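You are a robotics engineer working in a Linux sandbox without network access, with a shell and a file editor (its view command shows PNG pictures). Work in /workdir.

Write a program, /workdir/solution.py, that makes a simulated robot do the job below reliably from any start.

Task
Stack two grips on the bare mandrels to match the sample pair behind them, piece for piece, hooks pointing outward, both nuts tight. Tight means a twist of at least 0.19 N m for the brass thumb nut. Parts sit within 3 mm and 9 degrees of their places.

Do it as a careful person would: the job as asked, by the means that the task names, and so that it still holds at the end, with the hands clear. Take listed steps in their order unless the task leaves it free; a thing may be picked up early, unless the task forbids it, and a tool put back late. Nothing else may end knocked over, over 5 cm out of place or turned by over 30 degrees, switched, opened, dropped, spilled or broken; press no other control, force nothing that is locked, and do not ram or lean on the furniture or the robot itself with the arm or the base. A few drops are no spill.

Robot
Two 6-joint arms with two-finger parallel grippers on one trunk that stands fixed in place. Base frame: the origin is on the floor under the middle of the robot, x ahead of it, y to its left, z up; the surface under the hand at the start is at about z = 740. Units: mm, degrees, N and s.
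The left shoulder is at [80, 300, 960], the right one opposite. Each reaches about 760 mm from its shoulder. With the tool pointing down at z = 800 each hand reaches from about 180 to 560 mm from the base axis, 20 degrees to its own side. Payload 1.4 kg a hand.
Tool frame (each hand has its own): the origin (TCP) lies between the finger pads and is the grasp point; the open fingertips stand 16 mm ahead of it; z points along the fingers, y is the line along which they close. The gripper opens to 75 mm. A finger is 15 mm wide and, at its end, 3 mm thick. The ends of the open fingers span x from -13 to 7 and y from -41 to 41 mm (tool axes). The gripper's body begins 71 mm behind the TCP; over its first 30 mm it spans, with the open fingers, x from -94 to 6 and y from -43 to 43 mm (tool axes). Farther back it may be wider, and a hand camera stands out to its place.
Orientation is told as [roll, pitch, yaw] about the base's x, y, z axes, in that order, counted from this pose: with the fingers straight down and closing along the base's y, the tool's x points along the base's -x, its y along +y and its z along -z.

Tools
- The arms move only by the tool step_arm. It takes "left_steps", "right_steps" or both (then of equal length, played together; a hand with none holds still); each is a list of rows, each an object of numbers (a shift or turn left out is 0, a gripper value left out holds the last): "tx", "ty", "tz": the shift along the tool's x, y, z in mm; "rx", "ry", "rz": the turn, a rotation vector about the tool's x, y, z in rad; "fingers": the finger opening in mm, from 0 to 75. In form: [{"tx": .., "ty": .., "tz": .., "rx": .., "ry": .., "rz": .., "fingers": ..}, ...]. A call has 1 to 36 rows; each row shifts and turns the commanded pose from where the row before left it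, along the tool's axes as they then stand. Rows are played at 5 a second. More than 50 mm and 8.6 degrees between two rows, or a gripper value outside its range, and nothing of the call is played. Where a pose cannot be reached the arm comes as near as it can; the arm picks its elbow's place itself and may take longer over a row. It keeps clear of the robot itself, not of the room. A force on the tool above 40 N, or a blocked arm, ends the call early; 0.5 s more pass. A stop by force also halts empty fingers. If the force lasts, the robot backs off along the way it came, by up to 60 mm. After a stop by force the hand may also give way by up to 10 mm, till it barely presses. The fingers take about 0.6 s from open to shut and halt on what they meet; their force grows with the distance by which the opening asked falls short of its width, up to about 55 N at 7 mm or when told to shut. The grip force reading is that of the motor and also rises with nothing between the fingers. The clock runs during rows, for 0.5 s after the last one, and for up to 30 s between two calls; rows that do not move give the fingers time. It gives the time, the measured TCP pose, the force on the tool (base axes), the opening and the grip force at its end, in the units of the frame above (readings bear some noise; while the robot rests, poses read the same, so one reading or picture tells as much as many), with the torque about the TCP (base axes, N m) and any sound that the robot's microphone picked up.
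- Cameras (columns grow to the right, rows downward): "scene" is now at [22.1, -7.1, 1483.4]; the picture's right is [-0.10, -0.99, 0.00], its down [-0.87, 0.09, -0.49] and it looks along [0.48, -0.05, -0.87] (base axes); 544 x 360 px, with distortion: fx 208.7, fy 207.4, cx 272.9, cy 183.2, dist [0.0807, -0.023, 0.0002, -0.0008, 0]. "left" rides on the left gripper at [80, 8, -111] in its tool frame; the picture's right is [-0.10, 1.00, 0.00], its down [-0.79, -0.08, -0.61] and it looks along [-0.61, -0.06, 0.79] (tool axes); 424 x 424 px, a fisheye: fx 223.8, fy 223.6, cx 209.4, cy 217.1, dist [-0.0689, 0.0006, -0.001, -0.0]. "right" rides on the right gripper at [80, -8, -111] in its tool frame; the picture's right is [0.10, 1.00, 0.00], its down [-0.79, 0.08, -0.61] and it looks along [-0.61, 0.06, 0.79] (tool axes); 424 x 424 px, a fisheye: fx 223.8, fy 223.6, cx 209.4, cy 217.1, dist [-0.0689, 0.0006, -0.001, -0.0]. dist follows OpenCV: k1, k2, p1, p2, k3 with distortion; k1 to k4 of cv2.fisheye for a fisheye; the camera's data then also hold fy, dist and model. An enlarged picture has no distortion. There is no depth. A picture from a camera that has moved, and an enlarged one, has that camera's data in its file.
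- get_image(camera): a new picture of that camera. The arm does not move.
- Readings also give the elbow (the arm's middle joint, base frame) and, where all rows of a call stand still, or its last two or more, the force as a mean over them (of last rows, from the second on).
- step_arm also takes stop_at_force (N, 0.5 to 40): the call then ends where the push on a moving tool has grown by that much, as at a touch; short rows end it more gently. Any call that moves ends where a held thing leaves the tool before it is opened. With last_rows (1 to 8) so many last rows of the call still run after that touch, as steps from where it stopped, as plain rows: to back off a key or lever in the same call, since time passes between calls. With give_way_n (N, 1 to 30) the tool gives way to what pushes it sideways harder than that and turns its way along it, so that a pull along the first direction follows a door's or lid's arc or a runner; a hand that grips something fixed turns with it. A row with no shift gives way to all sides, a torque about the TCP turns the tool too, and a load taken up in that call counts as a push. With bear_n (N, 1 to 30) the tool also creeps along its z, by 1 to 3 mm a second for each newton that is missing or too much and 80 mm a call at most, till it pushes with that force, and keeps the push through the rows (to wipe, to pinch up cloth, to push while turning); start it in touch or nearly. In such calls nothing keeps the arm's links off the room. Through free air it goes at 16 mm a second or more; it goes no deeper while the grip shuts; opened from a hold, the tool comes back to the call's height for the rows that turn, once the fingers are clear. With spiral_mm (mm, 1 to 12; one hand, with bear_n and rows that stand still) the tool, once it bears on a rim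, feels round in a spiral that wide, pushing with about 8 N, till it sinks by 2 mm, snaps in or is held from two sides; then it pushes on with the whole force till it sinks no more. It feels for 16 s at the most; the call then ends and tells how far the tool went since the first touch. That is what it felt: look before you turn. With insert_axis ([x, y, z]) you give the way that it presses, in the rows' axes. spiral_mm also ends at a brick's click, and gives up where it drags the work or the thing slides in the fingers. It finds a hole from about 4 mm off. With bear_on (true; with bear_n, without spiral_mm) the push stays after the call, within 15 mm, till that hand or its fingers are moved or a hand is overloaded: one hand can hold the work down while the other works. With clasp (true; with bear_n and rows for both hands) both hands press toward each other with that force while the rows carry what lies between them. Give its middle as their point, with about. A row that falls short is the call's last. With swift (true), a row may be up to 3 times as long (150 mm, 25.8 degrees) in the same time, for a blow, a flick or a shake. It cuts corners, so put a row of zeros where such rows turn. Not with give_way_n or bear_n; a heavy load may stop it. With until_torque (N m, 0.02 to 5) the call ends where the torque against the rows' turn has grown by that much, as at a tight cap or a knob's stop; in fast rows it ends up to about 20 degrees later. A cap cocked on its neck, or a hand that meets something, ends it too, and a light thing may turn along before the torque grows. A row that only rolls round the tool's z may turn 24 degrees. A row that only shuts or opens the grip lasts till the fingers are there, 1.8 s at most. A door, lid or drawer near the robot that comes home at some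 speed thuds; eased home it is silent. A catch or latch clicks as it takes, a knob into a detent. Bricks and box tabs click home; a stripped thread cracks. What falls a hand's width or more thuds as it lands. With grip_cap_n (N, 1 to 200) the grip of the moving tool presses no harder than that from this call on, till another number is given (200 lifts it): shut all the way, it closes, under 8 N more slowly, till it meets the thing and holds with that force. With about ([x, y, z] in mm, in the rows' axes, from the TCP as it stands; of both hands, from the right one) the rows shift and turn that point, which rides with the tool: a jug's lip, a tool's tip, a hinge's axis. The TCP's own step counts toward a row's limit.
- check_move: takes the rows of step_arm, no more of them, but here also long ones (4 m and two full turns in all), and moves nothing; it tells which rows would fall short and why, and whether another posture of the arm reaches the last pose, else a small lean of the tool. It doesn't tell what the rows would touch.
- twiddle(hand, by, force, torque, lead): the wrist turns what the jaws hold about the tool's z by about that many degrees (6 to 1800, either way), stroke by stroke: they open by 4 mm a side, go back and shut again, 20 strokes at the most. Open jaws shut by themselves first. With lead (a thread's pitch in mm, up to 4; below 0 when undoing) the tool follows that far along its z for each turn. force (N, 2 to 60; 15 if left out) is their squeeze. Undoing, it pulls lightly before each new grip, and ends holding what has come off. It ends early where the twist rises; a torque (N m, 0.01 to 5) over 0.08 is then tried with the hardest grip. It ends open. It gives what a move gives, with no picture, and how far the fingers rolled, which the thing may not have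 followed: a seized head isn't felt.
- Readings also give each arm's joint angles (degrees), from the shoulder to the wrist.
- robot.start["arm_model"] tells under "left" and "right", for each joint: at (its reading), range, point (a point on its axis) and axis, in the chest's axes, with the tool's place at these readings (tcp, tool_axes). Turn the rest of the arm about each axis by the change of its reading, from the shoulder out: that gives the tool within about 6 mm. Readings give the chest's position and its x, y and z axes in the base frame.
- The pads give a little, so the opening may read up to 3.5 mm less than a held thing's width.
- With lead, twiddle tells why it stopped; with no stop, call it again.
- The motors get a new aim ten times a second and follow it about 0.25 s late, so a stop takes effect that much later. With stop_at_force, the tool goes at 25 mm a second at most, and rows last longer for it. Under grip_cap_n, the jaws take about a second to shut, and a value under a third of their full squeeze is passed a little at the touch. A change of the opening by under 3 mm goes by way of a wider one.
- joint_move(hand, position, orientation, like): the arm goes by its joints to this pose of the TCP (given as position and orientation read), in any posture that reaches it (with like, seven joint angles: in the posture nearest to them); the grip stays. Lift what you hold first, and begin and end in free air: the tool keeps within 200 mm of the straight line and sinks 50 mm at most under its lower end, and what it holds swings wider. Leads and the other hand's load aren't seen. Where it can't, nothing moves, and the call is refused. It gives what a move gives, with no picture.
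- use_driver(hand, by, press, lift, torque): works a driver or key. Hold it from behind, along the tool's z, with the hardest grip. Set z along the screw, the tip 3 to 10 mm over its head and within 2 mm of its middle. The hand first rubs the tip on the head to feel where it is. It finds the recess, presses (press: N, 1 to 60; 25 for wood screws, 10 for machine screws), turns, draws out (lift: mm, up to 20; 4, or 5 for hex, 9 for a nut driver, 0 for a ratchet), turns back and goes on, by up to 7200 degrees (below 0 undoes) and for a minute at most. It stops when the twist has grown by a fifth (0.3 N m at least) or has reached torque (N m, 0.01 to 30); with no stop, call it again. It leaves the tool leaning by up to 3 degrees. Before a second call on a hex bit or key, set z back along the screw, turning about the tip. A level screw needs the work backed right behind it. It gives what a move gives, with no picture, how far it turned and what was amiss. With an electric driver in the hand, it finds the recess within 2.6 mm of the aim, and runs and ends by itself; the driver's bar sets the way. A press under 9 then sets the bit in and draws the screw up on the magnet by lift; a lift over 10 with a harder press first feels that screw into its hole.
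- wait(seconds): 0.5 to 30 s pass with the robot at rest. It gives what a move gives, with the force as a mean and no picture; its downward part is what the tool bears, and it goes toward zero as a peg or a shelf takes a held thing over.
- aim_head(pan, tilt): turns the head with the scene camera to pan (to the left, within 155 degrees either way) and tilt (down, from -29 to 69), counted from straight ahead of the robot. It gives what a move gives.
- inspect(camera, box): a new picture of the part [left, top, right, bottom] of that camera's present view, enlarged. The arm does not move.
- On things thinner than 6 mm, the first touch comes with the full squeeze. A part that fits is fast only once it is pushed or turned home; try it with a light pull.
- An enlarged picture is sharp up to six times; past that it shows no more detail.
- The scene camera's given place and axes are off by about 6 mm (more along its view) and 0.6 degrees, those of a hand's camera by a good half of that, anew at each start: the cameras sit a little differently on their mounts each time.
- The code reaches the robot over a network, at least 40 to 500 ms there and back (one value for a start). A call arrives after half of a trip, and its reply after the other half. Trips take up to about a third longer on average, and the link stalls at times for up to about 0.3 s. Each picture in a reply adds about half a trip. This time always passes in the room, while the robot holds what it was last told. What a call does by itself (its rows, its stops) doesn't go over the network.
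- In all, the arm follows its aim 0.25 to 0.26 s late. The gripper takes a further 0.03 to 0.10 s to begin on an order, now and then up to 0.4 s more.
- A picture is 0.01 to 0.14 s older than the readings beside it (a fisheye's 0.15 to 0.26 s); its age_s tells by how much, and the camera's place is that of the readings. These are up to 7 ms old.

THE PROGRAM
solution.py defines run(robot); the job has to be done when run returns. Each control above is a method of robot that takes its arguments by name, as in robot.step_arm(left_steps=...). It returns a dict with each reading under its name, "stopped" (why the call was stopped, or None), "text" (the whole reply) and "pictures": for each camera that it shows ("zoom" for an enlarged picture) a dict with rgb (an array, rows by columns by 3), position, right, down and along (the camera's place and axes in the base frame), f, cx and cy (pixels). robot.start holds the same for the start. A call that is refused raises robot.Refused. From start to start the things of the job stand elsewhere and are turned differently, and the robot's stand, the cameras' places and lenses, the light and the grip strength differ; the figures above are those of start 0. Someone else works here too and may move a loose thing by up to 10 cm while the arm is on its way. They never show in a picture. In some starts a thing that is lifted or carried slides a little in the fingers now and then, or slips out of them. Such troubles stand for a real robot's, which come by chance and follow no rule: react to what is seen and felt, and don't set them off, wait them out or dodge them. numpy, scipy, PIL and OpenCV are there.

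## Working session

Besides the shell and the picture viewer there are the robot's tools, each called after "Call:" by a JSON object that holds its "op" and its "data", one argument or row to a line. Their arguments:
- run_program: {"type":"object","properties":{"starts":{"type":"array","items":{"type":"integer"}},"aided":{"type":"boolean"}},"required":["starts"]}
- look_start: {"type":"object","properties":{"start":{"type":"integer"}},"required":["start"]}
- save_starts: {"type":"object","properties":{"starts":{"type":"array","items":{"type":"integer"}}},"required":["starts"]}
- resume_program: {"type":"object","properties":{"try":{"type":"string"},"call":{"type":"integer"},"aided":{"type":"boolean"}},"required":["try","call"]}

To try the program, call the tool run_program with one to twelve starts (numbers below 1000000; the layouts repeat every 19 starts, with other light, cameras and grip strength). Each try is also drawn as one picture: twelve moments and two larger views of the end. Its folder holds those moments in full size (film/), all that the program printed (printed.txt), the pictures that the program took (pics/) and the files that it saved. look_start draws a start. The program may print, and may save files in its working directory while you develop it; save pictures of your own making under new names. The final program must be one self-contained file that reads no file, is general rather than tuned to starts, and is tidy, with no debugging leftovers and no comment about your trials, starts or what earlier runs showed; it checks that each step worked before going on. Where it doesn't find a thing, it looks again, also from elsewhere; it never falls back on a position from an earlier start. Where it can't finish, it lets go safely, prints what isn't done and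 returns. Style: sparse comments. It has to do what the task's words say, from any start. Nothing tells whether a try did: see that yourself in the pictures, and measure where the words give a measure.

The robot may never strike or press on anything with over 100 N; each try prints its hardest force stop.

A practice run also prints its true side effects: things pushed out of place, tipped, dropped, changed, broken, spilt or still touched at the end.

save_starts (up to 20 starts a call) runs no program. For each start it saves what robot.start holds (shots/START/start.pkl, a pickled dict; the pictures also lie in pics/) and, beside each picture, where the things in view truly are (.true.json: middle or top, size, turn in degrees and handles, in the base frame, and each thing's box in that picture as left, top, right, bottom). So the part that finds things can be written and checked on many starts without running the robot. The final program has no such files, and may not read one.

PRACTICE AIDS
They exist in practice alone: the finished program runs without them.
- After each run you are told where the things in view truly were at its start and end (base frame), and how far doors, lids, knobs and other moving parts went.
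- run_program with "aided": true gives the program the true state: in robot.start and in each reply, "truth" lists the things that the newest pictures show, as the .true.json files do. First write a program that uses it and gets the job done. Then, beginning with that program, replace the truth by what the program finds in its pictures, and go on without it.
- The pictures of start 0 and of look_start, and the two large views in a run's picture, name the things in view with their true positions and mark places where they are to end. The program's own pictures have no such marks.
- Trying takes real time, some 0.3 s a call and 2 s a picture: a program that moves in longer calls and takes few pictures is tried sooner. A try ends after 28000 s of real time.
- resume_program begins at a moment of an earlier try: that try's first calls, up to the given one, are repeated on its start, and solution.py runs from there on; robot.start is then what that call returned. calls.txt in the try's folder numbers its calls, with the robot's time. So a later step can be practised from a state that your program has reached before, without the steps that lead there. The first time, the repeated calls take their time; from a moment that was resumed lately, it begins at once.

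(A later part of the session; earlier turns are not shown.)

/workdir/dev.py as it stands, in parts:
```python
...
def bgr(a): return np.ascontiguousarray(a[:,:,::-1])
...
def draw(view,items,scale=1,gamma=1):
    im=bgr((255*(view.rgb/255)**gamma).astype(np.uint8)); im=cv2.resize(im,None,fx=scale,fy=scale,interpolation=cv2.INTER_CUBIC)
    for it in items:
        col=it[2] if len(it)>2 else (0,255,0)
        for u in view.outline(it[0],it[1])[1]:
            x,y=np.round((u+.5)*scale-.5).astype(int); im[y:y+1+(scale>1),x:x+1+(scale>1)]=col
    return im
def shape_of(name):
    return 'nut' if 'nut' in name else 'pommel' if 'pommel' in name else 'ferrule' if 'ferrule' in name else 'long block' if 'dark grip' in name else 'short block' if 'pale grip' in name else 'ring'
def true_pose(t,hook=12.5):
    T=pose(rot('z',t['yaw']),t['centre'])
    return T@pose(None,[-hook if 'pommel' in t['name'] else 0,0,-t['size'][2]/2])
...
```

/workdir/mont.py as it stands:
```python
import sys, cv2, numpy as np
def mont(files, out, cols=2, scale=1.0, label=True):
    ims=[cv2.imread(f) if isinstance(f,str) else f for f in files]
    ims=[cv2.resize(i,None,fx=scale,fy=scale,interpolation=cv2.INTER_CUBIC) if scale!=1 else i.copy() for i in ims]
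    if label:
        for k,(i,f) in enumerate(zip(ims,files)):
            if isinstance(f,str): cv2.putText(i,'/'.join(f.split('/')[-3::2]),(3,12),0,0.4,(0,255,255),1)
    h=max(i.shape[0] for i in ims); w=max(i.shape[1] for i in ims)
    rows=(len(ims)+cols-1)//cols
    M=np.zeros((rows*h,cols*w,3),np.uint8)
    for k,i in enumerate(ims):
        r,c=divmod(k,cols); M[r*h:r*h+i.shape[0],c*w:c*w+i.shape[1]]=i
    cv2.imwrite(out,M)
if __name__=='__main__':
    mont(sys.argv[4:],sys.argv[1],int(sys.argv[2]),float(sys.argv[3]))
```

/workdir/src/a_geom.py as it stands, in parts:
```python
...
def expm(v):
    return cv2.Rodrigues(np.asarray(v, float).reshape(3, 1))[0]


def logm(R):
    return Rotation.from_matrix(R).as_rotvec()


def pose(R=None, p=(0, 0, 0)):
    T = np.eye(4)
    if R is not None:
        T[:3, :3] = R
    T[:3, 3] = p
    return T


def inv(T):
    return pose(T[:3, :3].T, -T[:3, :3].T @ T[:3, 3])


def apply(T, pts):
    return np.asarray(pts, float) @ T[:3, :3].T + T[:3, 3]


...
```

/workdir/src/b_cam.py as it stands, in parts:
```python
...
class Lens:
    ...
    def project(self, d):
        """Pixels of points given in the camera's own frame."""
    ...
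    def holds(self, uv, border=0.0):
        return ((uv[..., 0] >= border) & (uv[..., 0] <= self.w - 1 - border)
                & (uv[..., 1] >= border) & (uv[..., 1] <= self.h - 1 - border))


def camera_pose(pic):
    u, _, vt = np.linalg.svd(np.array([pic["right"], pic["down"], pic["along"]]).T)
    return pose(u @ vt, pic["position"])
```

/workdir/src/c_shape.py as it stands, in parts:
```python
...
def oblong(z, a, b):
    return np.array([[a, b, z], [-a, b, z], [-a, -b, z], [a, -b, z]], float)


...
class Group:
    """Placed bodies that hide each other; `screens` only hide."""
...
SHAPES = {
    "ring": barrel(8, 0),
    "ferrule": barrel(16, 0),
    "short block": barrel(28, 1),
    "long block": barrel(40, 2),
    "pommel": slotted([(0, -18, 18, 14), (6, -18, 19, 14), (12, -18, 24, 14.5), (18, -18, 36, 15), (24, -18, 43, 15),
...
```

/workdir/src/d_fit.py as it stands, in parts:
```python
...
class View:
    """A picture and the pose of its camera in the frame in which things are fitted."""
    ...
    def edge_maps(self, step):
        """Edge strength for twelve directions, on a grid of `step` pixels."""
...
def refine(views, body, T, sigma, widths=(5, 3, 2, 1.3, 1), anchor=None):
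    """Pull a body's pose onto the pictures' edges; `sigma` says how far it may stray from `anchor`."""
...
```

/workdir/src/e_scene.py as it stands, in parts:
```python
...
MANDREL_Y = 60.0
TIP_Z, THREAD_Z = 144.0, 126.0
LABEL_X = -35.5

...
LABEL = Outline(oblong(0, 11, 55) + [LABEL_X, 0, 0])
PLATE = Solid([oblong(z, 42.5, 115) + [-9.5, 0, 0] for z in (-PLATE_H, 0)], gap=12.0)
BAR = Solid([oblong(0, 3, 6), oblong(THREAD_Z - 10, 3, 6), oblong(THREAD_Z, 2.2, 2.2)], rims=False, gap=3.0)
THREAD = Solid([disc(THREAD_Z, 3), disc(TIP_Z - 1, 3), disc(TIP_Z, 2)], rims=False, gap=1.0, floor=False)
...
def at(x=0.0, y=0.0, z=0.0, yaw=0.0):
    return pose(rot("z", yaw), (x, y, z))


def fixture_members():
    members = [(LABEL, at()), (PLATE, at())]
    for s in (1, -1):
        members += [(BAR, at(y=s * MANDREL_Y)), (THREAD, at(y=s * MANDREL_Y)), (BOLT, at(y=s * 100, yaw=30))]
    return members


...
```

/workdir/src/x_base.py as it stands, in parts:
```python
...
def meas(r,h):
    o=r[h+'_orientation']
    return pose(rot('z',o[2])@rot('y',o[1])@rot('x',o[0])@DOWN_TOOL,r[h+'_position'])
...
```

```bash
cd /workdir && ls runs/ runs/007_start0 runs/007_start0/pics runs/008_start0/pics | head -120; cat src/x_cal.py src/x_close.py
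```

```text
runs/:
002_start1
003_start0
004_start1
004_start5
005_start0
006_start0
007_start0
008_start0
009_start19
009_start20
009_start21
009_start22
009_start23
009_start24
009_start25
009_start26
009_start27
009_start28

runs/007_start0:
calls.txt
film
film.png
log.pkl
pics
printed.txt
solution.py

runs/007_start0/pics:
000_left.json
000_left.png
000_right.json
000_right.png
000_scene.json
000_scene.png
007_zoom.json
007_zoom.png
009_zoom.json
009_zoom.png
014_zoom.json
014_zoom.png
017_zoom.json
017_zoom.png
022_zoom.json
022_zoom.png
024_zoom.json
024_zoom.png
029_zoom.json
029_zoom.png
031_zoom.json
031_zoom.png
036_right.json
036_right.png
037_zoom.json
037_zoom.png
038_zoom.json
038_zoom.png
043_right.json
043_right.png
044_zoom.json
044_zoom.png
045_zoom.json
045_zoom.png
052_zoom.json
052_zoom.png
055_zoom.json
055_zoom.png
060_zoom.json
060_zoom.png
062_zoom.json
062_zoom.png
067_zoom.json
067_zoom.png
069_zoom.json
069_zoom.png
074_zoom.json
074_zoom.png
076_zoom.json
076_zoom.png

runs/008_start0/pics:
000_left.json
000_left.png
000_right.json
000_right.png
000_scene.json
000_scene.png
006_zoom.json
006_zoom.png
007_zoom.json
007_zoom.png
008_zoom.json
008_zoom.png
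011_zoom.json
011_zoom.png
012_zoom.json
012_zoom.png
013_zoom.json
013_zoom.png
017_zoom.json
017_zoom.png
018_zoom.json
018_zoom.png
022_zoom.json
022_zoom.png
023_zoom.json
023_zoom.png
025_zoom.json
025_zoom.png
def run(robot):
    log=[]
    L,R=XA(robot,'left'),XA(robot,'right')
    L.park(); R.park()
    rng=np.random.default_rng(1)
    A=R
    A.jm(pose(tool_axes(0,10),(330,-250,960))); A.show('jm')
    for k in range(3):
        A.go(A.cmd); A.show('still')
    A.go(pose(tool_axes(40,20),(430,-120,950))); A.show('go')
    for ax in range(3):
        for d in (1,1,1,1,-1,-1,-1,-1):
            A.go(shifted(A.cmd,np.eye(3)[ax]*d)); A.show('ax%d %d'%(ax,d))
    n=0
    while n<30:
        p=np.array([rng.uniform(250,560),rng.uniform(-450,0),rng.uniform(860,960)])
        if p[1]>-220 and p[0]>330 and p[2]<945: continue
        T=pose(tool_axes(rng.uniform(-40,120),rng.uniform(-10,35)),p)
        if reach_margin('right',T)<5: continue
        path=line(A.cmd,T)
        if any(reach_margin('right',X)<2 or (X[1,3]>-220 and X[0,3]>330 and X[2,3]<945) for X in path): continue
        A.go(T,still=1); A.show('p%d'%n); n+=1
        r=robot.get_image(camera='right')
        log.append(dict(cmd=T,r=A.r,pic=r['pictures']['right'],truth=r['truth']))
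    pickle.dump(log,open('log.pkl','wb'))
def run(robot):
    log=[]
    AR={h:XA(robot,h) for h in SIDES}
    lens={h:Lens(robot.start['pictures'][h]) for h in SIDES}
    mount={h:inv(meas(robot.start,h))@camera_pose(robot.start['pictures'][h]) for h in SIDES}
    truth=robot.start['truth']
    for A in AR.values(): A.park()
    def zoom(h,X,rad,tag):
        A=AR[h]; C=meas(A.r,h)@mount[h]; d=apply(inv(C),X); c=lens[h].project(d); w=max(rad/np.linalg.norm(d)*224,20)
        c=np.clip(c,w+1,423-w)
        r=robot.inspect(camera=h,box=[int(c[0]-w),int(c[1]-w),int(c[0]+w),int(c[1]+w)])
        log.append(dict(tag=tag,h=h,r=A.r,pic=r['pictures']['zoom'],X=X))
    def over(h,T):
        A=AR[h]
        up=shifted(A.cmd,[0,0,max(0,900-A.cmd[2,3])])
        A.go(up); A.go(shifted(T,[0,0,max(0,900-T[2,3])])); A.go(T,still=1)
    for h,items in (('right',[(308,-294),(438,-340),(429,-176),(399,-75)]),('left',[(450,367),(557,262),(560,380),(396,93)])):
        for xy in items:
            t=min(truth,key=lambda t:np.hypot(t['centre'][0]-xy[0],t['centre'][1]-xy[1])); X=np.array(t['centre'])
            hd=math.degrees(math.atan2(X[1]-300*SIDES[h],X[0]-60))
            if xy[0] in (396,399): hd=0; X=X
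            for lean,off,z in ((0 if xy[0]<440 else 10,45,max(785,X[2]*2-740+30)),(35,-25,X[2]*2-740+25)) if xy[0] not in (396,399) else ((0,-20,X[2]*2-740+35),(35,-45,X[2]*2-740+25)):
                T=pose(tool_axes(hd,lean),[X[0]+off*math.cos(math.radians(hd)),X[1]+off*math.sin(math.radians(hd)),z])
                if reach_margin(h,T)<1: 
                    T=pose(tool_axes(hd,20),[X[0]+30*math.cos(math.radians(hd)),X[1]+30*math.sin(math.radians(hd)),800])
                A=AR[h]
                if lean<35: over(h,T)
                else: A.go(T,still=1)
                zoom(h,X,36 if 'pommel' not in t['name'] else 45,t['name'])
        if h=='right':
            X=np.array([470,-55,880.])
            for hd,lean in ((20,35),(90,20)):
                T=pose(tool_axes(hd,lean),X+[0,0,45]); over(h,T)
                r=robot.get_image(camera=h); log.append(dict(tag='full',h=h,r=AR[h].r,pic=r['pictures'][h]))
                zoom(h,X,40,'tip'); zoom(h,X+[0,0,-60],100,'plate')
        A.go(shifted(A.cmd,[-60,0,max(0,930-A.cmd[2,3])])); A.park()
    pickle.dump(log,open('log.pkl','wb'))
```

View /workdir/start0/pics/000_scene.png

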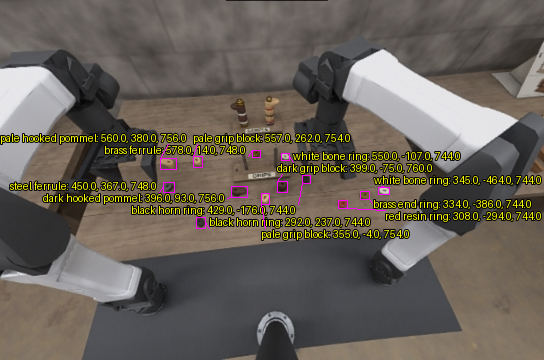

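```bash
cd /workdir && python3 -c "
exec(open('dev.py').read())
L=pickle.load(open('runs/009_start19/log.pkl','rb'))
mont([bgr(p['rgb']) for p in L['pics']],'v/a.png',3,0.8)
print([p['rgb'].shape for p in L['pics']])
L=pickle.load(open('runs/007_start0/log.pkl','rb'))
print([(l['tag'],l['pic']['rgb'].shape) for l in L])
mont([cv2.resize(bgr(l['pic']['rgb']),(280,280)) for l in L],'v/b.png',6,1)
"
```

```text
[(358, 544, 3), (358, 544, 3), (358, 544, 3), (358, 544, 3), (358, 544, 3), (358, 544, 3), (358, 544, 3), (358, 544, 3)]
[('red resin ring', (424, 424, 3)), ('red resin ring', (424, 424, 3)), ('brass thumb nut', (424, 424, 3)), ('brass thumb nut', (424, 424, 3)), ('black horn ring', (424, 424, 3)), ('black horn ring', (424, 424, 3)), ('dark grip block', (424, 424, 3)), ('dark grip block', (424, 424, 3)), ('full', (424, 424, 3)), ('tip', (424, 424, 3)), ('plate', (424, 424, 3)), ('full', (424, 424, 3)), ('tip', (424, 424, 3)), ('plate', (424, 424, 3)), ('steel ferrule', (424, 424, 3)), ('steel ferrule', (424, 424, 3)), ('pale grip block', (424, 424, 3)), ('pale grip block', (424, 424, 3)), ('pale hooked pommel', (424, 424, 3)), ('pale hooked pommel', (424, 424, 3)), ('dark hooked pommel', (424, 424, 3)), ('dark hooked pommel', (424, 424, 3))]
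```

View /workdir/v/a.png

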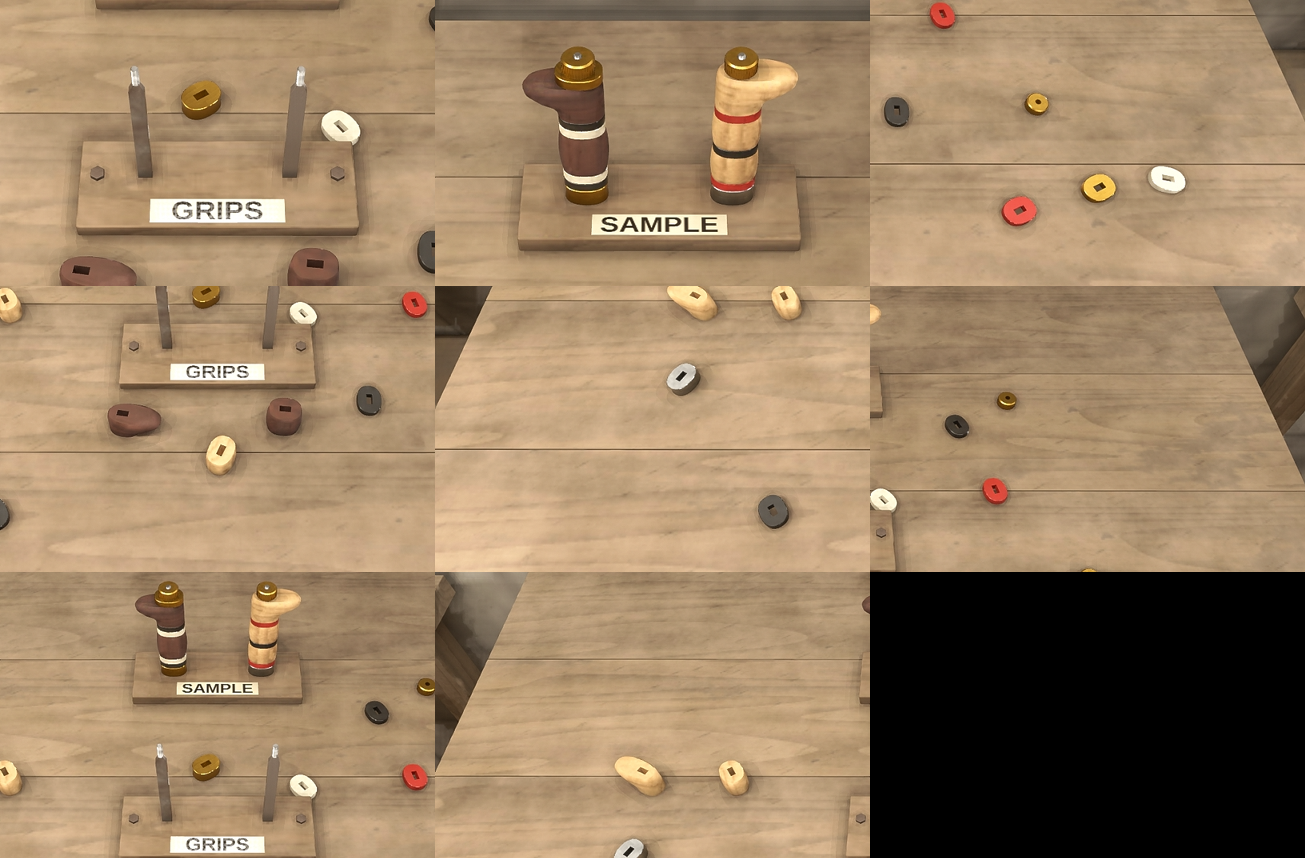

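View /workdir/v/b.png

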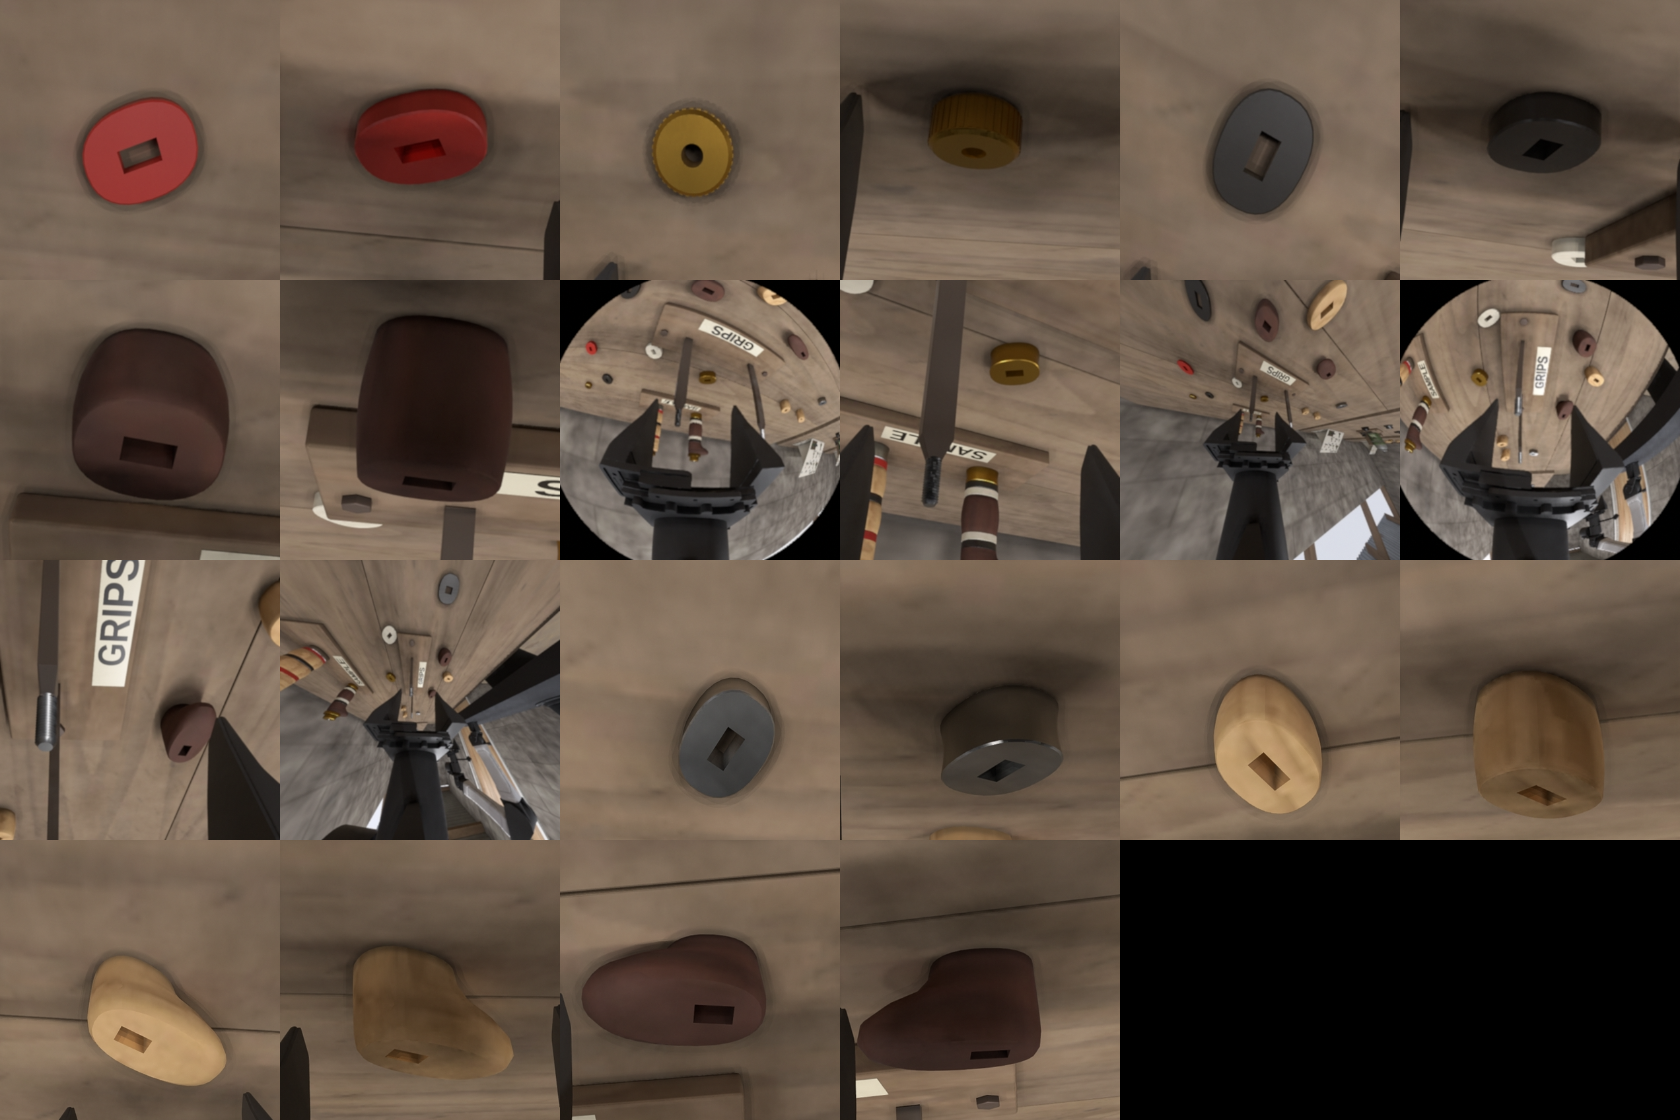

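```bash
cd /workdir && python3 - <<'E'
import re
s=open('src/e_scene.py').read()
s=s.replace("TIP_Z, THREAD_Z = 144.0, 126.0\nLABEL_X = -35.5","TIP_Z, THREAD_Z = 144.0, 124.0\nLABEL_X = -35.0")
s=s.replace("oblong(z, 42.5, 115) + [-9.5, 0, 0]","oblong(z, 42, 114.5) + [-8.5, 0, 0]")
s=s.replace("oblong(THREAD_Z - 10, 3, 6), oblong(THREAD_Z, 2.2, 2.2)","oblong(THREAD_Z - 7, 3, 6), oblong(THREAD_Z, 2.4, 3)")
open('src/e_scene.py','w').write(s)
E
cat k7.py; python3 -c "
import pickle
L=pickle.load(open('runs/005_start0/log.pkl','rb'))
print(L[0]['r'].keys())
for t in L[3]['truth']: print(t)
print({k:v for k,v in L[0]['pic'].items() if k!='rgb'})
print(L[0]['r']['text'])
"; cat runs/005_start0/printed.txt | tail -50
```

```text
exec(open('dev.py').read())
par=dict(lx=-35.5,la=11,lb=55,px=-9.5,pa=42.5,ph=15,pb=115,bx=3,by=6,sh=116,th=126,nk=2.2,nky=2.2,tip=144,r=3,ch=1,bo=100,br=6.5,bh=4,lz=0)
def build(p,k=0):
    LAB=Outline(oblong(p['lz'],p['la'],p['lb'])+[p['lx'],0,0])
    PL=Solid([oblong(z,p['pa'],p['pb'])+[p['px'],0,0] for z in (-p['ph'],0)],gap=8.)
    BAR=Solid([oblong(0,p['bx'],p['by']),oblong(p['sh'],p['bx'],p['by']),oblong(p['th'],p['nk'],p['nky'])],rims=False,gap=2.)
    TH=Solid([disc(p['th'],p['r']),disc(p['tip']-p['ch'],p['r']),disc(p['tip'],p['r']-p['ch'])],rims=False,gap=1.,floor=False)
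    BO=Solid([disc(z,p['br'],6) for z in (0,p['bh'])],gap=2.)
    m=[(LAB,at()),(PL,at())]
    for s in (1,-1): m+=[(BAR,at(y=s*60)),(TH,at(y=s*60)),(BO,at(y=s*p['bo'],yaw=30))]
    return Group(m)
obs=[]; b=build(par)
for s in range(19,29):
    L=pickle.load(open('runs/009_start%d/log.pkl'%s,'rb')); v=View(L['pics'][0])
    T=search(v,b,[at(*L['F'][:3,3],yaw=a) for a in (-4,-2,0,2,4)],16,2,1,True)[0]
    f=refine([v],b,T,[10,10,10,.7,.7,3]); obs.append([[v],f.T])
for fn in (['036_right','037_zoom'],['043_right','044_zoom']):
    vs=[View(loadpic('runs/007_start0/pics/%s.png'%a)) for a in fn]
    c=search(vs[0],b,[at(500,-8,755,yaw=a) for a in (-4,-2,0,2,4)],30,2,3)
    f=max((refine(vs[:1],b,T,[15,15,15,4,4,4],widths=(8,6,5,4,3,2)) for T in c),key=lambda f:f.score)
    f=refine(vs,b,f.T,[15,15,15,4,4,4],widths=(8,6,5,4,3,2)); obs.append([vs,f.T])
p=fit_params(build,par,dict(dict.fromkeys(par,3.),lz=.3),obs,[10,10,10,2,2,3],iters=9,widths=(5,4,3,3,2,1.5,1.2,1))
for o in obs: print(o[1][:3,3],np.degrees(logm(o[1][:3,:3])))
b=build(p)
mont([draw(obs[k][0][j],[(b,obs[k][1])],scale=sc) for k,j,sc in ((0,0,1.6),(1,0,1.6),(10,1,2),(11,1,2))],'v/a.png',2)
dict_keys(['stopped', 'text', 't', 'left_position', 'left_orientation', 'left_wrist_force', 'left_wrist_torque', 'left_grip_width', 'left_gripper_force', 'left_joint angles', 'left_elbow', 'right_position', 'right_orientation', 'right_wrist_force', 'right_wrist_torque', 'right_grip_width', 'right_gripper_force', 'right_joint angles', 'right_elbow', "right joints allow a turn about the tool's z of", 'chest position', 'chest axes', 'head pan, tilt', 'truth', 'pictures'])
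{'name': 'brass ferrule', 'centre': [578.0, 14.0, 748.0], 'size': [36.0, 28.0, 16.0], 'yaw': 123.0, 'tilt': 0, 'foot_top_z': [740.0, 756.0]}
{'name': 'black horn ring', 'centre': [673.0, -214.0, 744.0], 'size': [36.0, 28.0, 8.0], 'yaw': -156.0, 'tilt': 0, 'foot_top_z': [740.0, 748.0]}
{'name': 'white bone ring', 'centre': [550.0, -107.0, 744.0], 'size': [36.0, 28.0, 8.0], 'yaw': 37.0, 'tilt': 0, 'foot_top_z': [740.0, 748.0]}
{'name': 'dark grip block', 'centre': [399.0, -75.0, 760.0], 'size': [40.0, 32.0, 40.0], 'yaw': 84.0, 'tilt': 0, 'foot_top_z': [740.0, 780.0]}
{'name': 'white bone ring', 'centre': [345.0, -464.0, 744.0], 'size': [36.0, 28.0, 8.0], 'yaw': 78.0, 'tilt': 0, 'foot_top_z': [740.0, 748.0]}
{'name': 'black horn ring', 'centre': [292.0, 237.0, 744.0], 'size': [36.0, 28.0, 8.0], 'yaw': -147.0, 'tilt': 0, 'foot_top_z': [740.0, 748.0]}
{'name': 'dark hooked pommel', 'centre': [396.0, 93.0, 756.0], 'size': [61.0, 30.0, 32.0], 'yaw': -99.0, 'tilt': 0, 'foot_top_z': [740.0, 772.0]}
{'name': 'brass end ring', 'centre': [334.0, -386.0, 744.0], 'size': [36.0, 28.0, 8.0], 'yaw': -64.0, 'tilt': 0, 'foot_top_z': [740.0, 748.0]}
{'name': 'steel ferrule', 'centre': [450.0, 367.0, 748.0], 'size': [36.0, 28.0, 16.0], 'yaw': -29.0, 'tilt': 0, 'foot_top_z': [740.0, 756.0]}
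{'name': 'red resin ring', 'centre': [566.0, -250.0, 744.0], 'size': [36.0, 28.0, 8.0], 'yaw': 12.0, 'tilt': 0, 'foot_top_z': [740.0, 748.0]}
{'name': 'pale grip block', 'centre': [557.0, 262.0, 754.0], 'size': [38.0, 30.0, 28.0], 'yaw': -148.0, 'tilt': 0, 'foot_top_z': [740.0, 768.0]}
{'name': 'black horn ring', 'centre': [429.0, -176.0, 744.0], 'size': [36.0, 28.0, 8.0], 'yaw': 177.0, 'tilt': 0, 'foot_top_z': [740.0, 748.0]}
{'name': 'pale grip block', 'centre': [355.0, -4.0, 754.0], 'size': [38.0, 30.0, 28.0], 'yaw': 156.0, 'tilt': 0, 'foot_top_z': [740.0, 768.0]}
{'name': 'red resin ring', 'centre': [308.0, -294.0, 744.0], 'size': [36.0, 28.0, 8.0], 'yaw': 115.0, 'tilt': 0, 'foot_top_z': [740.0, 748.0]}
{'name': 'pale hooked pommel', 'centre': [560.0, 380.0, 756.0], 'size': [61.0, 30.0, 32.0], 'yaw': 64.0, 'tilt': 0, 'foot_top_z': [740.0, 772.0]}
{'name': 'brass thumb nut', 'centre': [438.0, -340.0, 746.0], 'size': [25.0, 25.0, 12.0], 'yaw': 30.0, 'tilt': 0, 'foot_top_z': [740.0, 752.0]}
{'position': array([ 364.2, -505.5, 1039.5]), 'right': array([-0.7833,  0.6215, -0.0133]), 'down': array([0.4485, 0.5799, 0.6802]), 'along': array([ 0.4305,  0.5268, -0.7329]), 'f': 223.8, 'cx': 209.4, 'cy': 217.1, 'fy': 223.6, 'dist': array([-0.0689,  0.0006, -0.001 , -0.    ]), 'model': 'fisheye', 'age_s': 0.218}
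t: 32.1
left_position: [139.2, 515.9, 960.2]
left_orientation: [-0.1, -9.8, 69.4]
left_wrist_force: [0.3, 1.0, -0.2]
left_wrist_torque: [-0.03, -0.04, -0.05]
left_grip_width: 74.8
left_gripper_force: 0.1
left_joint angles: [-70.0, -8.5, 0.0, 116.0, 62.7, 89.8, -0.6]
left_elbow: [53.7, 281.6, 1219.6]
right_position: [421.3, -436.1, 935.9]
right_orientation: [-0.3, -5.2, 46.0]
right_wrist_force: [-0.8, 0.6, -0.7]
right_wrist_torque: [0.05, -0.01, -0.02]
right_grip_width: 75.0
right_gripper_force: 0.1
right_joint angles: [-16.8, 27.6, 0.0, 79.4, 70.3, 85.5, -62.7]
right_elbow: [195.7, -341.0, 1196.4]
right joints allow a turn about the tool's z of: [190.0, -50.0]
chest position: [-0.1, 0.1, 960.0]
chest axes: [[1.0, 0.0, 0.0], [0.0, 1.0, 0.0], [0.0, 0.0, 1.0]]
head pan, tilt: [-5.9, 60.9]
ax0 -1 t 13.8 cmd [ 433. -120.  950.] err [-0.7 -0.9  1.1] [-0.1 -0.3 -0.4] F [-0.7, 0.0, -0.7] w 75.0 0.0 None
ax0 -1 t 14.6 cmd [ 432. -120.  950.] err [ 0.1 -0.5  1.1] [-0.1 -0.3 -0.4] F [0.5, 0.7, 0.2] w 75.0 0.3 None
ax0 -1 t 15.4 cmd [ 431. -120.  950.] err [ 1.1 -0.5  1. ] [-0.  -0.3 -0.4] F [0.5, 0.2, 0.3] w 75.0 0.0 None
ax0 -1 t 16.2 cmd [ 430. -120.  950.] err [ 0.7 -1.6 -0.5] [-0.2 -0.  -0.4] F [4.5, 2.7, 1.9] w 75.0 0.2 None
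ax1 1 t 17.0 cmd [ 430. -119.  950.] err [ 0.6 -1.4 -0.7] [-0.2 -0.  -0.3] F [0.5, 0.2, 0.9] w 75.0 0.1 None
ax1 1 t 17.8 cmd [ 430. -118.  950.] err [ 0.4 -2.  -0.7] [-0.2 -0.  -0.3] F [0.1, -0.4, -0.2] w 75.0 0.0 None
ax1 1 t 18.6 cmd [ 430. -117.  950.] err [-0.4 -1.9 -0.7] [-0.1  0.  -0.1] F [-1.6, 0.5, -0.2] w 75.0 0.1 None
ax1 1 t 19.4 cmd [ 430. -116.  950.] err [-0.7 -1.7 -0.4] [-0.1  0.  -0.1] F [-0.8, -0.4, -0.9] w 75.0 0.1 None
ax1 -1 t 20.2 cmd [ 430. -117.  950.] err [ 0.  -1.8 -0.5] [-0.1  0.  -0.2] F [-4.2, -1.0, -0.1] w 75.0 0.0 None
ax1 -1 t 21.0 cmd [ 430. -118.  950.] err [-0.1 -0.8 -0.5] [-0.1  0.  -0.2] F [0.2, -0.1, 0.2] w 75.0 0.0 None
ax1 -1 t 21.8 cmd [ 430. -119.  950.] err [-0.1 -0.1 -0.4] [-0.1  0.  -0.2] F [1.4, 1.2, 0.7] w 75.0 0.1 None
ax1 -1 t 22.6 cmd [ 430. -120.  950.] err [-0.4 -0.1 -1.4] [-0.2  0.1 -0.3] F [1.8, 0.6, 1.5] w 75.0 0.1 None
ax2 1 t 23.4 cmd [ 430. -120.  951.] err [-0.3 -0.3 -2.5] [-0.2  0.1 -0.3] F [-0.6, 0.7, -0.6] w 75.0 0.1 None
ax2 1 t 24.2 cmd [ 430. -120.  952.] err [-0.3 -0.4 -3.3] [-0.2  0.1 -0.3] F [-1.9, -0.7, -0.2] w 75.0 0.0 None
ax2 1 t 25.1 cmd [ 430. -120.  953.] err [-0.5 -0.2 -4. ] [-0.2  0.1 -0.3] F [-0.6, -0.2, -1.7] w 75.0 0.1 None
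ax2 1 t 25.9 cmd [ 430. -120.  954.] err [ 0.3 -0.2 -3.3] [-0.2  0.1 -0.3] F [-6.3, -1.9, -3.4] w 75.0 0.1 None
ax2 -1 t 26.6 cmd [ 430. -120.  953.] err [ 0.3  0.2 -2.1] [-0.1  0.  -0.3] F [-0.2, 0.7, 0.0] w 75.0 0.1 None
ax2 -1 t 27.4 cmd [ 430. -120.  952.] err [ 0.3  0.2 -1.1] [-0.1  0.  -0.3] F [1.0, 1.5, -0.7] w 75.0 0.0 None
ax2 -1 t 28.2 cmd [ 430. -120.  951.] err [ 0.2  0.2 -0.6] [-0.1  0.  -0.3] F [0.1, 0.8, 0.5] w 75.0 0.0 None
ax2 -1 t 29.1 cmd [ 430. -120.  950.] err [-0.3  0.  -0.5] [-0.1  0.  -0.3] F [4.9, 2.6, 1.9] w 75.0 0.0 None
p0 t 32.1 cmd [ 420.4 -437.6  935.4] err [0.9 1.5 0.5] [ 0.1 -0.5 -0.1] F [-0.8, 0.6, -0.7] w 75.0 0.1 None
p1 t 35.1 cmd [ 494.4 -313.6  905.3] err [-1.  -0.7  1.3] [ 0.3 -0.1 -0.1] F [-1.4, -0.3, 0.2] w 75.0 0.0 None
p2 t 37.4 cmd [ 313.1 -332.   935. ] err [1.9 0.1 0.6] [-0.2  0.  -0. ] F [0.5, 1.3, 0.3] w 75.0 0.1 None
p3 t 40.2 cmd [ 285.9 -169.4  937.7] err [ 1.  -1.1  0.3] [-0.2  0.4 -0.6] F [-0.1, -1.6, 0.2] w 75.0 0.0 None
p4 t 43.9 cmd [ 262.3 -212.1  905.9] err [-0.5  0.4  0.1] [ 0.2 -0.   0.7] F [-1.3, 0.4, 0.4] w 75.0 0.1 None
p5 t 45.9 cmd [309.4 -88.9 879.1] err [-1.6 -1.   0.9] [-0.1  0.5  0. ] F [1.6, 1.2, 0.1] w 75.0 0.0 None
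p6 t 49.9 cmd [ 335.  -446.8  924.6] err [-0.8  1.8  0.2] [ 0.2 -0.2 -0.1] F [-1.7, 1.3, -1.4] w 75.0 0.0 None
p7 t 52.4 cmd [ 296.7 -233.   949.5] err [-0.2 -0.4  0.3] [ 0.3 -0.2  0.3] F [-1.1, -0.7, -0.5] w 75.0 0.1 None
p8 t 55.4 cmd [ 257.6 -146.9  951.9] err [ 0.4 -1.1  0.5] [-0.2  0.1 -0.5] F [-1.3, -0.9, -0.8] w 75.0 0.1 None
p9 t 59.3 cmd [ 454.7 -339.5  936.9] err [-0.8  0.9  1.4] [ 0.3 -0.1  0.3] F [-2.3, 0.8, -2.1] w 75.0 0.1 None
p10 t 61.6 cmd [ 464.3 -369.6  899.6] err [ 0.3 -0.8  1.9] [-0.1 -0.1  0.3] F [-8.7, 2.7, -3.0] w 75.0 0.1 None
p11 t 64.5 cmd [ 380.6 -402.3  923.3] err [-0.4 -0.1  0.3] [ 0.3  0.4 -0.3] F [1.6, -0.8, 0.0] w 75.0 0.0 None
p12 t 66.7 cmd [ 452.7 -255.9  946.7] err [-0.8 -2.2  2.5] [-0.2 -0.2 -0.6] F [-0.9, 0.0, -0.6] w 75.0 0.0 None
p13 t 68.8 cmd [ 366.6 -260.6  926.5] err [ 0.3 -0.8  0.7] [ 0.3  0.4 -0.1] F [5.9, 0.2, 0.9] w 75.0 0.0 None
p14 t 71.2 cmd [ 389.  -284.5  871. ] err [1.2 0.8 2.7] [ 0.3 -0.4  0.2] F [-2.8, -0.4, 0.8] w 75.0 0.0 None
p15 t 73.2 cmd [ 273.9 -230.2  881.3] err [ 2.1 -0.1  1.3] [0.2 0.3 0.1] F [1.5, 0.2, -0.1] w 75.0 0.1 None
p16 t 77.6 cmd [ 549.1 -269.3  889.5] err [1.4 0.3 2. ] [ 0.3 -0.4 -0.3] F [0.9, 0.2, 0.3] w 75.0 0.1 None
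p17 t 81.5 cmd [ 477.4 -365.5  899.2] err [-0.8  1.  -0.8] [0.4 0.5 0.3] F [3.0, -0.6, 0.6] w 75.0 0.0 None
p18 t 84.4 cmd [ 448.9 -278.6  898.1] err [ 0.3 -0.8  2.1] [ 0.4 -0.4 -0.7] F [-3.0, 0.2, -0.7] w 75.0 0.0 None
p19 t 87.3 cmd [ 481.9 -250.7  880.9] err [-1.3 -1.3 -2. ] [ 0.2  0.6 -0.6] F [1.3, 0.8, 0.4] w 75.0 0.0 None
p20 t 92.5 cmd [ 445.4 -286.8  936.1] err [ 0.1  1.  -1.4] [0.1 0.6 0.1] F [0.8, -0.5, 0.2] w 75.0 0.0 None
p21 t 94.5 cmd [ 365.3 -235.3  872.8] err [ 0.7 -1.4  1.1] [-0.2  0.2 -0.5] F [1.7, 0.2, -0.5] w 75.0 0.1 None
p22 t 97.6 cmd [ 439.6 -434.7  878.7] err [-0.6 -0.3  2.5] [-0.2 -0.  -0.2] F [-1.9, 1.0, 0.1] w 75.0 0.1 None
p23 t 101.7 cmd [ 472.4 -325.7  873.4] err [ 0.9 -1.2  2.6] [ 0.3 -0.5  0. ] F [1.5, -0.3, 0.6] w 75.0 0.0 None
p24 t 107.0 cmd [ 309.5 -208.4  905.1] err [ 1.1 -0.   1.4] [-0.1  0.2 -0.5] F [0.9, -0.9, -0.1] w 75.0 0.0 None
p25 t 111.2 cmd [ 435.9 -332.8  886.4] err [0.7 1.5 3.1] [ 0.3 -0.4  0. ] F [-5.2, 0.3, -0.9] w 75.0 0.0 None
p26 t 113.5 cmd [ 260.6 -256.7  928.5] err [1.6 0.4 1.1] [ 0.1  0.1 -0. ] F [1.3, -0.4, 0.2] w 75.0 0.0 None
p27 t 115.7 cmd [ 256.1 -413.2  881.6] err [-2.4  0.3  2.5] [-0.2  0.4 -0.1] F [-0.5, 0.9, 0.5] w 75.0 0.0 None
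p28 t 118.7 cmd [ 524.2 -307.5  862.1] err [0.1 0.8 3.8] [ 0.2 -0.4 -0.3] F [-9.1, -2.0, -1.4] w 75.0 0.1 None
p29 t 121.7 cmd [ 369.9 -297.4  947.4] err [ 1.8 -0.6  0.9] [-0.  -0.1  0.4] F [1.4, 1.0, 1.0] w 75.0 0.1 None
```

```bash
cd /workdir && cat > k8.py <<'E'
exec(open('dev.py').read())
L=pickle.load(open('runs/005_start0/log.pkl','rb'))
things={}
for l in L:
    for t in l['truth']: things[tuple(t['centre'])]=t
print(len(things),[t['name'] for t in things.values()])
parts=[(SHAPES[shape_of(t['name'])],true_pose(t)) for t in things.values() if t['size'][0]<70]
for k in SHAPES.values(): k.gap=4.0
F=at(500,-8,755); 
def world(F,S): 
    m=parts+[(b,F@T) for b,T in fixture_members()]
    return Group(m)
class Fast(Group):
    def edges(self,eye):
        o=[]
        for b,T in self.members:
            P,D,W=b.edges(apply(inv(T),eye)); o.append((apply(T,P),D@T[:3,:3].T,W))
        return [np.concatenate(a) for a in zip(*o)]
O=at(450,-150,750)
out=[]
for it in range(2):
  W=Fast([(b,inv(O)@T) for b,T in (parts+([(b,F@T) for b,T in fixture_members()] if it else []))])
  Fs=[]
  for k,l in enumerate(L):
    C=camera_pose(l['pic']); v=View(l['pic'])
    if it==0:
        # search camera rotations
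        best=None; maps=v.edge_maps(1)
        P,D,Wt=W.edges(apply(inv(O),C[:3,3])); P=apply(O,P)[::2]; D=(D)[::2]
        mx=cv2.GaussianBlur(maps.max(0),(0,0),1.0); mx=mx-cv2.GaussianBlur(mx,(0,0),6)
        cands=[]
        for a in np.arange(-5,5.1,.7):
          for b in np.arange(-5,5.1,.7):
            for c in np.arange(-4,4.1,1):
                C2=C@pose(expm(np.radians([a,b,c]))); uv=v.lens.project(apply(inv(C2),P)); ok=v.lens.holds(uv,2)
                u=np.round(uv[ok]).astype(int); cands.append((mx[u[:,1],u[:,0]].sum(),C2))
        cands.sort(key=lambda c:-c[0]); fs=[]
        for _,C2 in cands[:4]:
            v.C=C2; f=refine([v],W,O,[15,15,15,3,3,3],widths=(4,3,3,2,2,1.5,1)); fs.append((f.score,O@inv(f.T)@C2))
        sc,Ct=max(fs,key=lambda f:f[0]); out.append(Ct)
    else:
        v.C=out[k]; f=refine([v],W,O,[15,15,15,3,3,3],widths=(2,1.5,1,1)); sc=f.score; out[k]=Ct=O@inv(f.T)@out[k]
    M=inv(meas(l['r'],'right'))@C
    Tt=Ct@inv(M); Tm=meas(l['r'],'right')
    if it: print(k,'%.2f'%sc,Tt[:3,3]-Tm[:3,3],np.degrees(logm(Tt[:3,:3]@Tm[:3,:3].T)),np.delete(l['r']['right_joint angles'],2))
  if it==0:
    vs=[View(l['pic'],c) for l,c in zip(L,out)]
    F=refine(vs[::2],Group(fixture_members()),F,[15,15,3,.1,.1,3],widths=(6,4,3,2,1.5,1)).T; print(F)
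pickle.dump(out,open('cams005.pkl','wb'))
mont([draw(View(L[k]['pic'],out[k]),[(W,O)],scale=2) for k in (0,5,16,27)],'v/a.png',2)
E
time python3 k8.py
```

```text
16 ['brass ferrule', 'black horn ring', 'white bone ring', 'dark grip block', 'white bone ring', 'black horn ring', 'dark hooked pommel', 'brass end ring', 'steel ferrule', 'red resin ring', 'pale grip block', 'black horn ring', 'pale grip block', 'red resin ring', 'pale hooked pommel', 'brass thumb nut']
[[  1.     0.    -0.   495.83]
 [ -0.     1.     0.     0.9 ]
 [  0.    -0.     1.   755.29]
 [  0.     0.     0.     1.  ]]
0 0.31 [1.08 5.83 1.97] [-0.88  0.9  -0.37] [-16.8  27.6  79.4  70.3  85.5 -62.7]
1 0.44 [ 5.59 -0.52  0.52] [-0.59  0.19 -0.77] [-2.8 40.2 66.1 65.8 91.9 15.8]
2 0.48 [3.18 2.75 1.95] [-0.88  0.08 -0.68] [ -6.6  -3.8 117.5  54.7  87.9 -11.2]
3 0.45 [-1.59  2.03  1.55] [-1.41 -0.13 -1.08] [ 23.7 -17.9 131.3  40.3  73.2 -29.7]
4 0.52 [ 5.96 -0.84  1.74] [-1.03 -1.43 -0.48] [ 26.1 -14.1 133.   50.1 105.3  54. ]
5 0.46 [ 6.74 -1.41  2.22] [-0.92 -2.01 -0.46] [ 47.   10.9 115.9  45.1 117.   72. ]
6 0.48 [-3.58  3.04  1.44] [-0.92  1.25  0.34] [ -34.7   14.5  100.7   74.7   63.8 -112.2]
7 0.37 [1.01 3.19 2.23] [-1.16 -0.34 -0.93] [ 15.3 -11.2 120.9  53.9  86.3 -12. ]
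8 0.45 [-3.02 -1.48  1.15] [-1.8  -0.16 -0.64] [ 28.4 -13.7 123.4  56.   63.7 -60. ]
9 0.49 [4.2  0.92 1.81] [ 0.16  0.47 -0.62] [ -5.7  12.3 102.1  38.2  89.8   0.3]
10 0.37 [ 7.08 -1.37 -0.91] [-0.75  0.17 -0.23] [-12.3  40.3  67.6  70.4  90.8  26.5]
11 0.50 [0.98 4.37 1.55] [-0.44  0.86 -0.7 ] [-20.4   7.  110.   46.   75.3 -38.7]
12 0.45 [-2.51  2.04  0.87] [-1.08  0.68 -0.88] [  1.8  18.6  89.8  56.9  67.8 -56. ]
13 0.37 [0.66 3.28 2.09] [-1.31  0.24 -0.6 ] [  6.6   4.6 111.2  49.8  82.5 -25.2]
14 0.55 [4.95 3.09 1.05] [-1.15 -0.22 -0.49] [  1.7  23.2 100.7  53.   90.2   9. ]
15 0.51 [ 6.2  -1.49  1.27] [-0.99 -0.84 -0.79] [ 16.8  -7.5 133.2  44.1  97.1  34.9]
16 0.30 [-4.4   3.26  0.17] [-1.06  0.2  -0.67] [ 10.1  56.7  41.7  81.5  94.1 -85.1]
17 0.55 [3.51 3.41 0.9 ] [ 0.04  0.52 -0.61] [ -9.5  20.  101.3  31.6  86.5  -6. ]
18 0.40 [2.59 4.66 0.01] [-1.31 -0.47 -0.53] [  8.3  44.4  63.2  79.8  94.5 -31.3]
19 0.31 [-6.14 -0.27  1.39] [-1.14 -0.48 -0.83] [ 15.9  36.6  81.2  62.9  98.9 -88.3]
20 0.42 [5.7  0.34 1.26] [-1.07 -0.36 -0.51] [ 0.8 26.4 81.3 64.7 95.9 36. ]
21 0.52 [4.51 0.7  1.6 ] [-1.02 -0.45 -0.99] [ 11.9   9.4 118.4  37.7  94.5  16.2]
22 0.34 [-2.57  4.91 -1.73] [-0.47  1.29 -0.27] [-19.9  30.9  86.4  61.9  74.5 -87.6]
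23 0.41 [ 6.9  -1.61 -1.23] [-0.86  0.14 -0.6 ] [-6.9 45.7 64.7 71.1 88.7 25.7]
24 0.48 [-3.79 -1.86  1.49] [-2.34 -0.04 -0.03] [   8.9    6.   116.2   66.9   58.2 -106.3]
25 0.54 [ 5.22  4.23 -0.21] [-1.07 -0.29 -0.27] [-3.4 40.9 70.8 73.5 90.6 -9.6]
26 0.50 [ 5.62 -0.99  0.66] [-0.96 -0.61 -0.73] [  9.5 -10.8 125.   59.2  92.9  24.3]
27 0.29 [0.45 4.63 0.94] [-0.65  0.68 -0.54] [-27.5  -6.7 132.1  48.4  81.6 -53.3]
28 0.26 [-4.8   0.54  0.67] [-1.07 -0.44 -1.02] [  7.1  47.8  64.5  67.9  97.  -84.7]
29 0.36 [4.37 4.82 0.5 ] [-1.28 -0.24 -0.26] [  4.8  23.1  85.4  77.3  92.5 -22.5]
real	0m43.179s
user	0m39.623s
sys	0m1.832s
```

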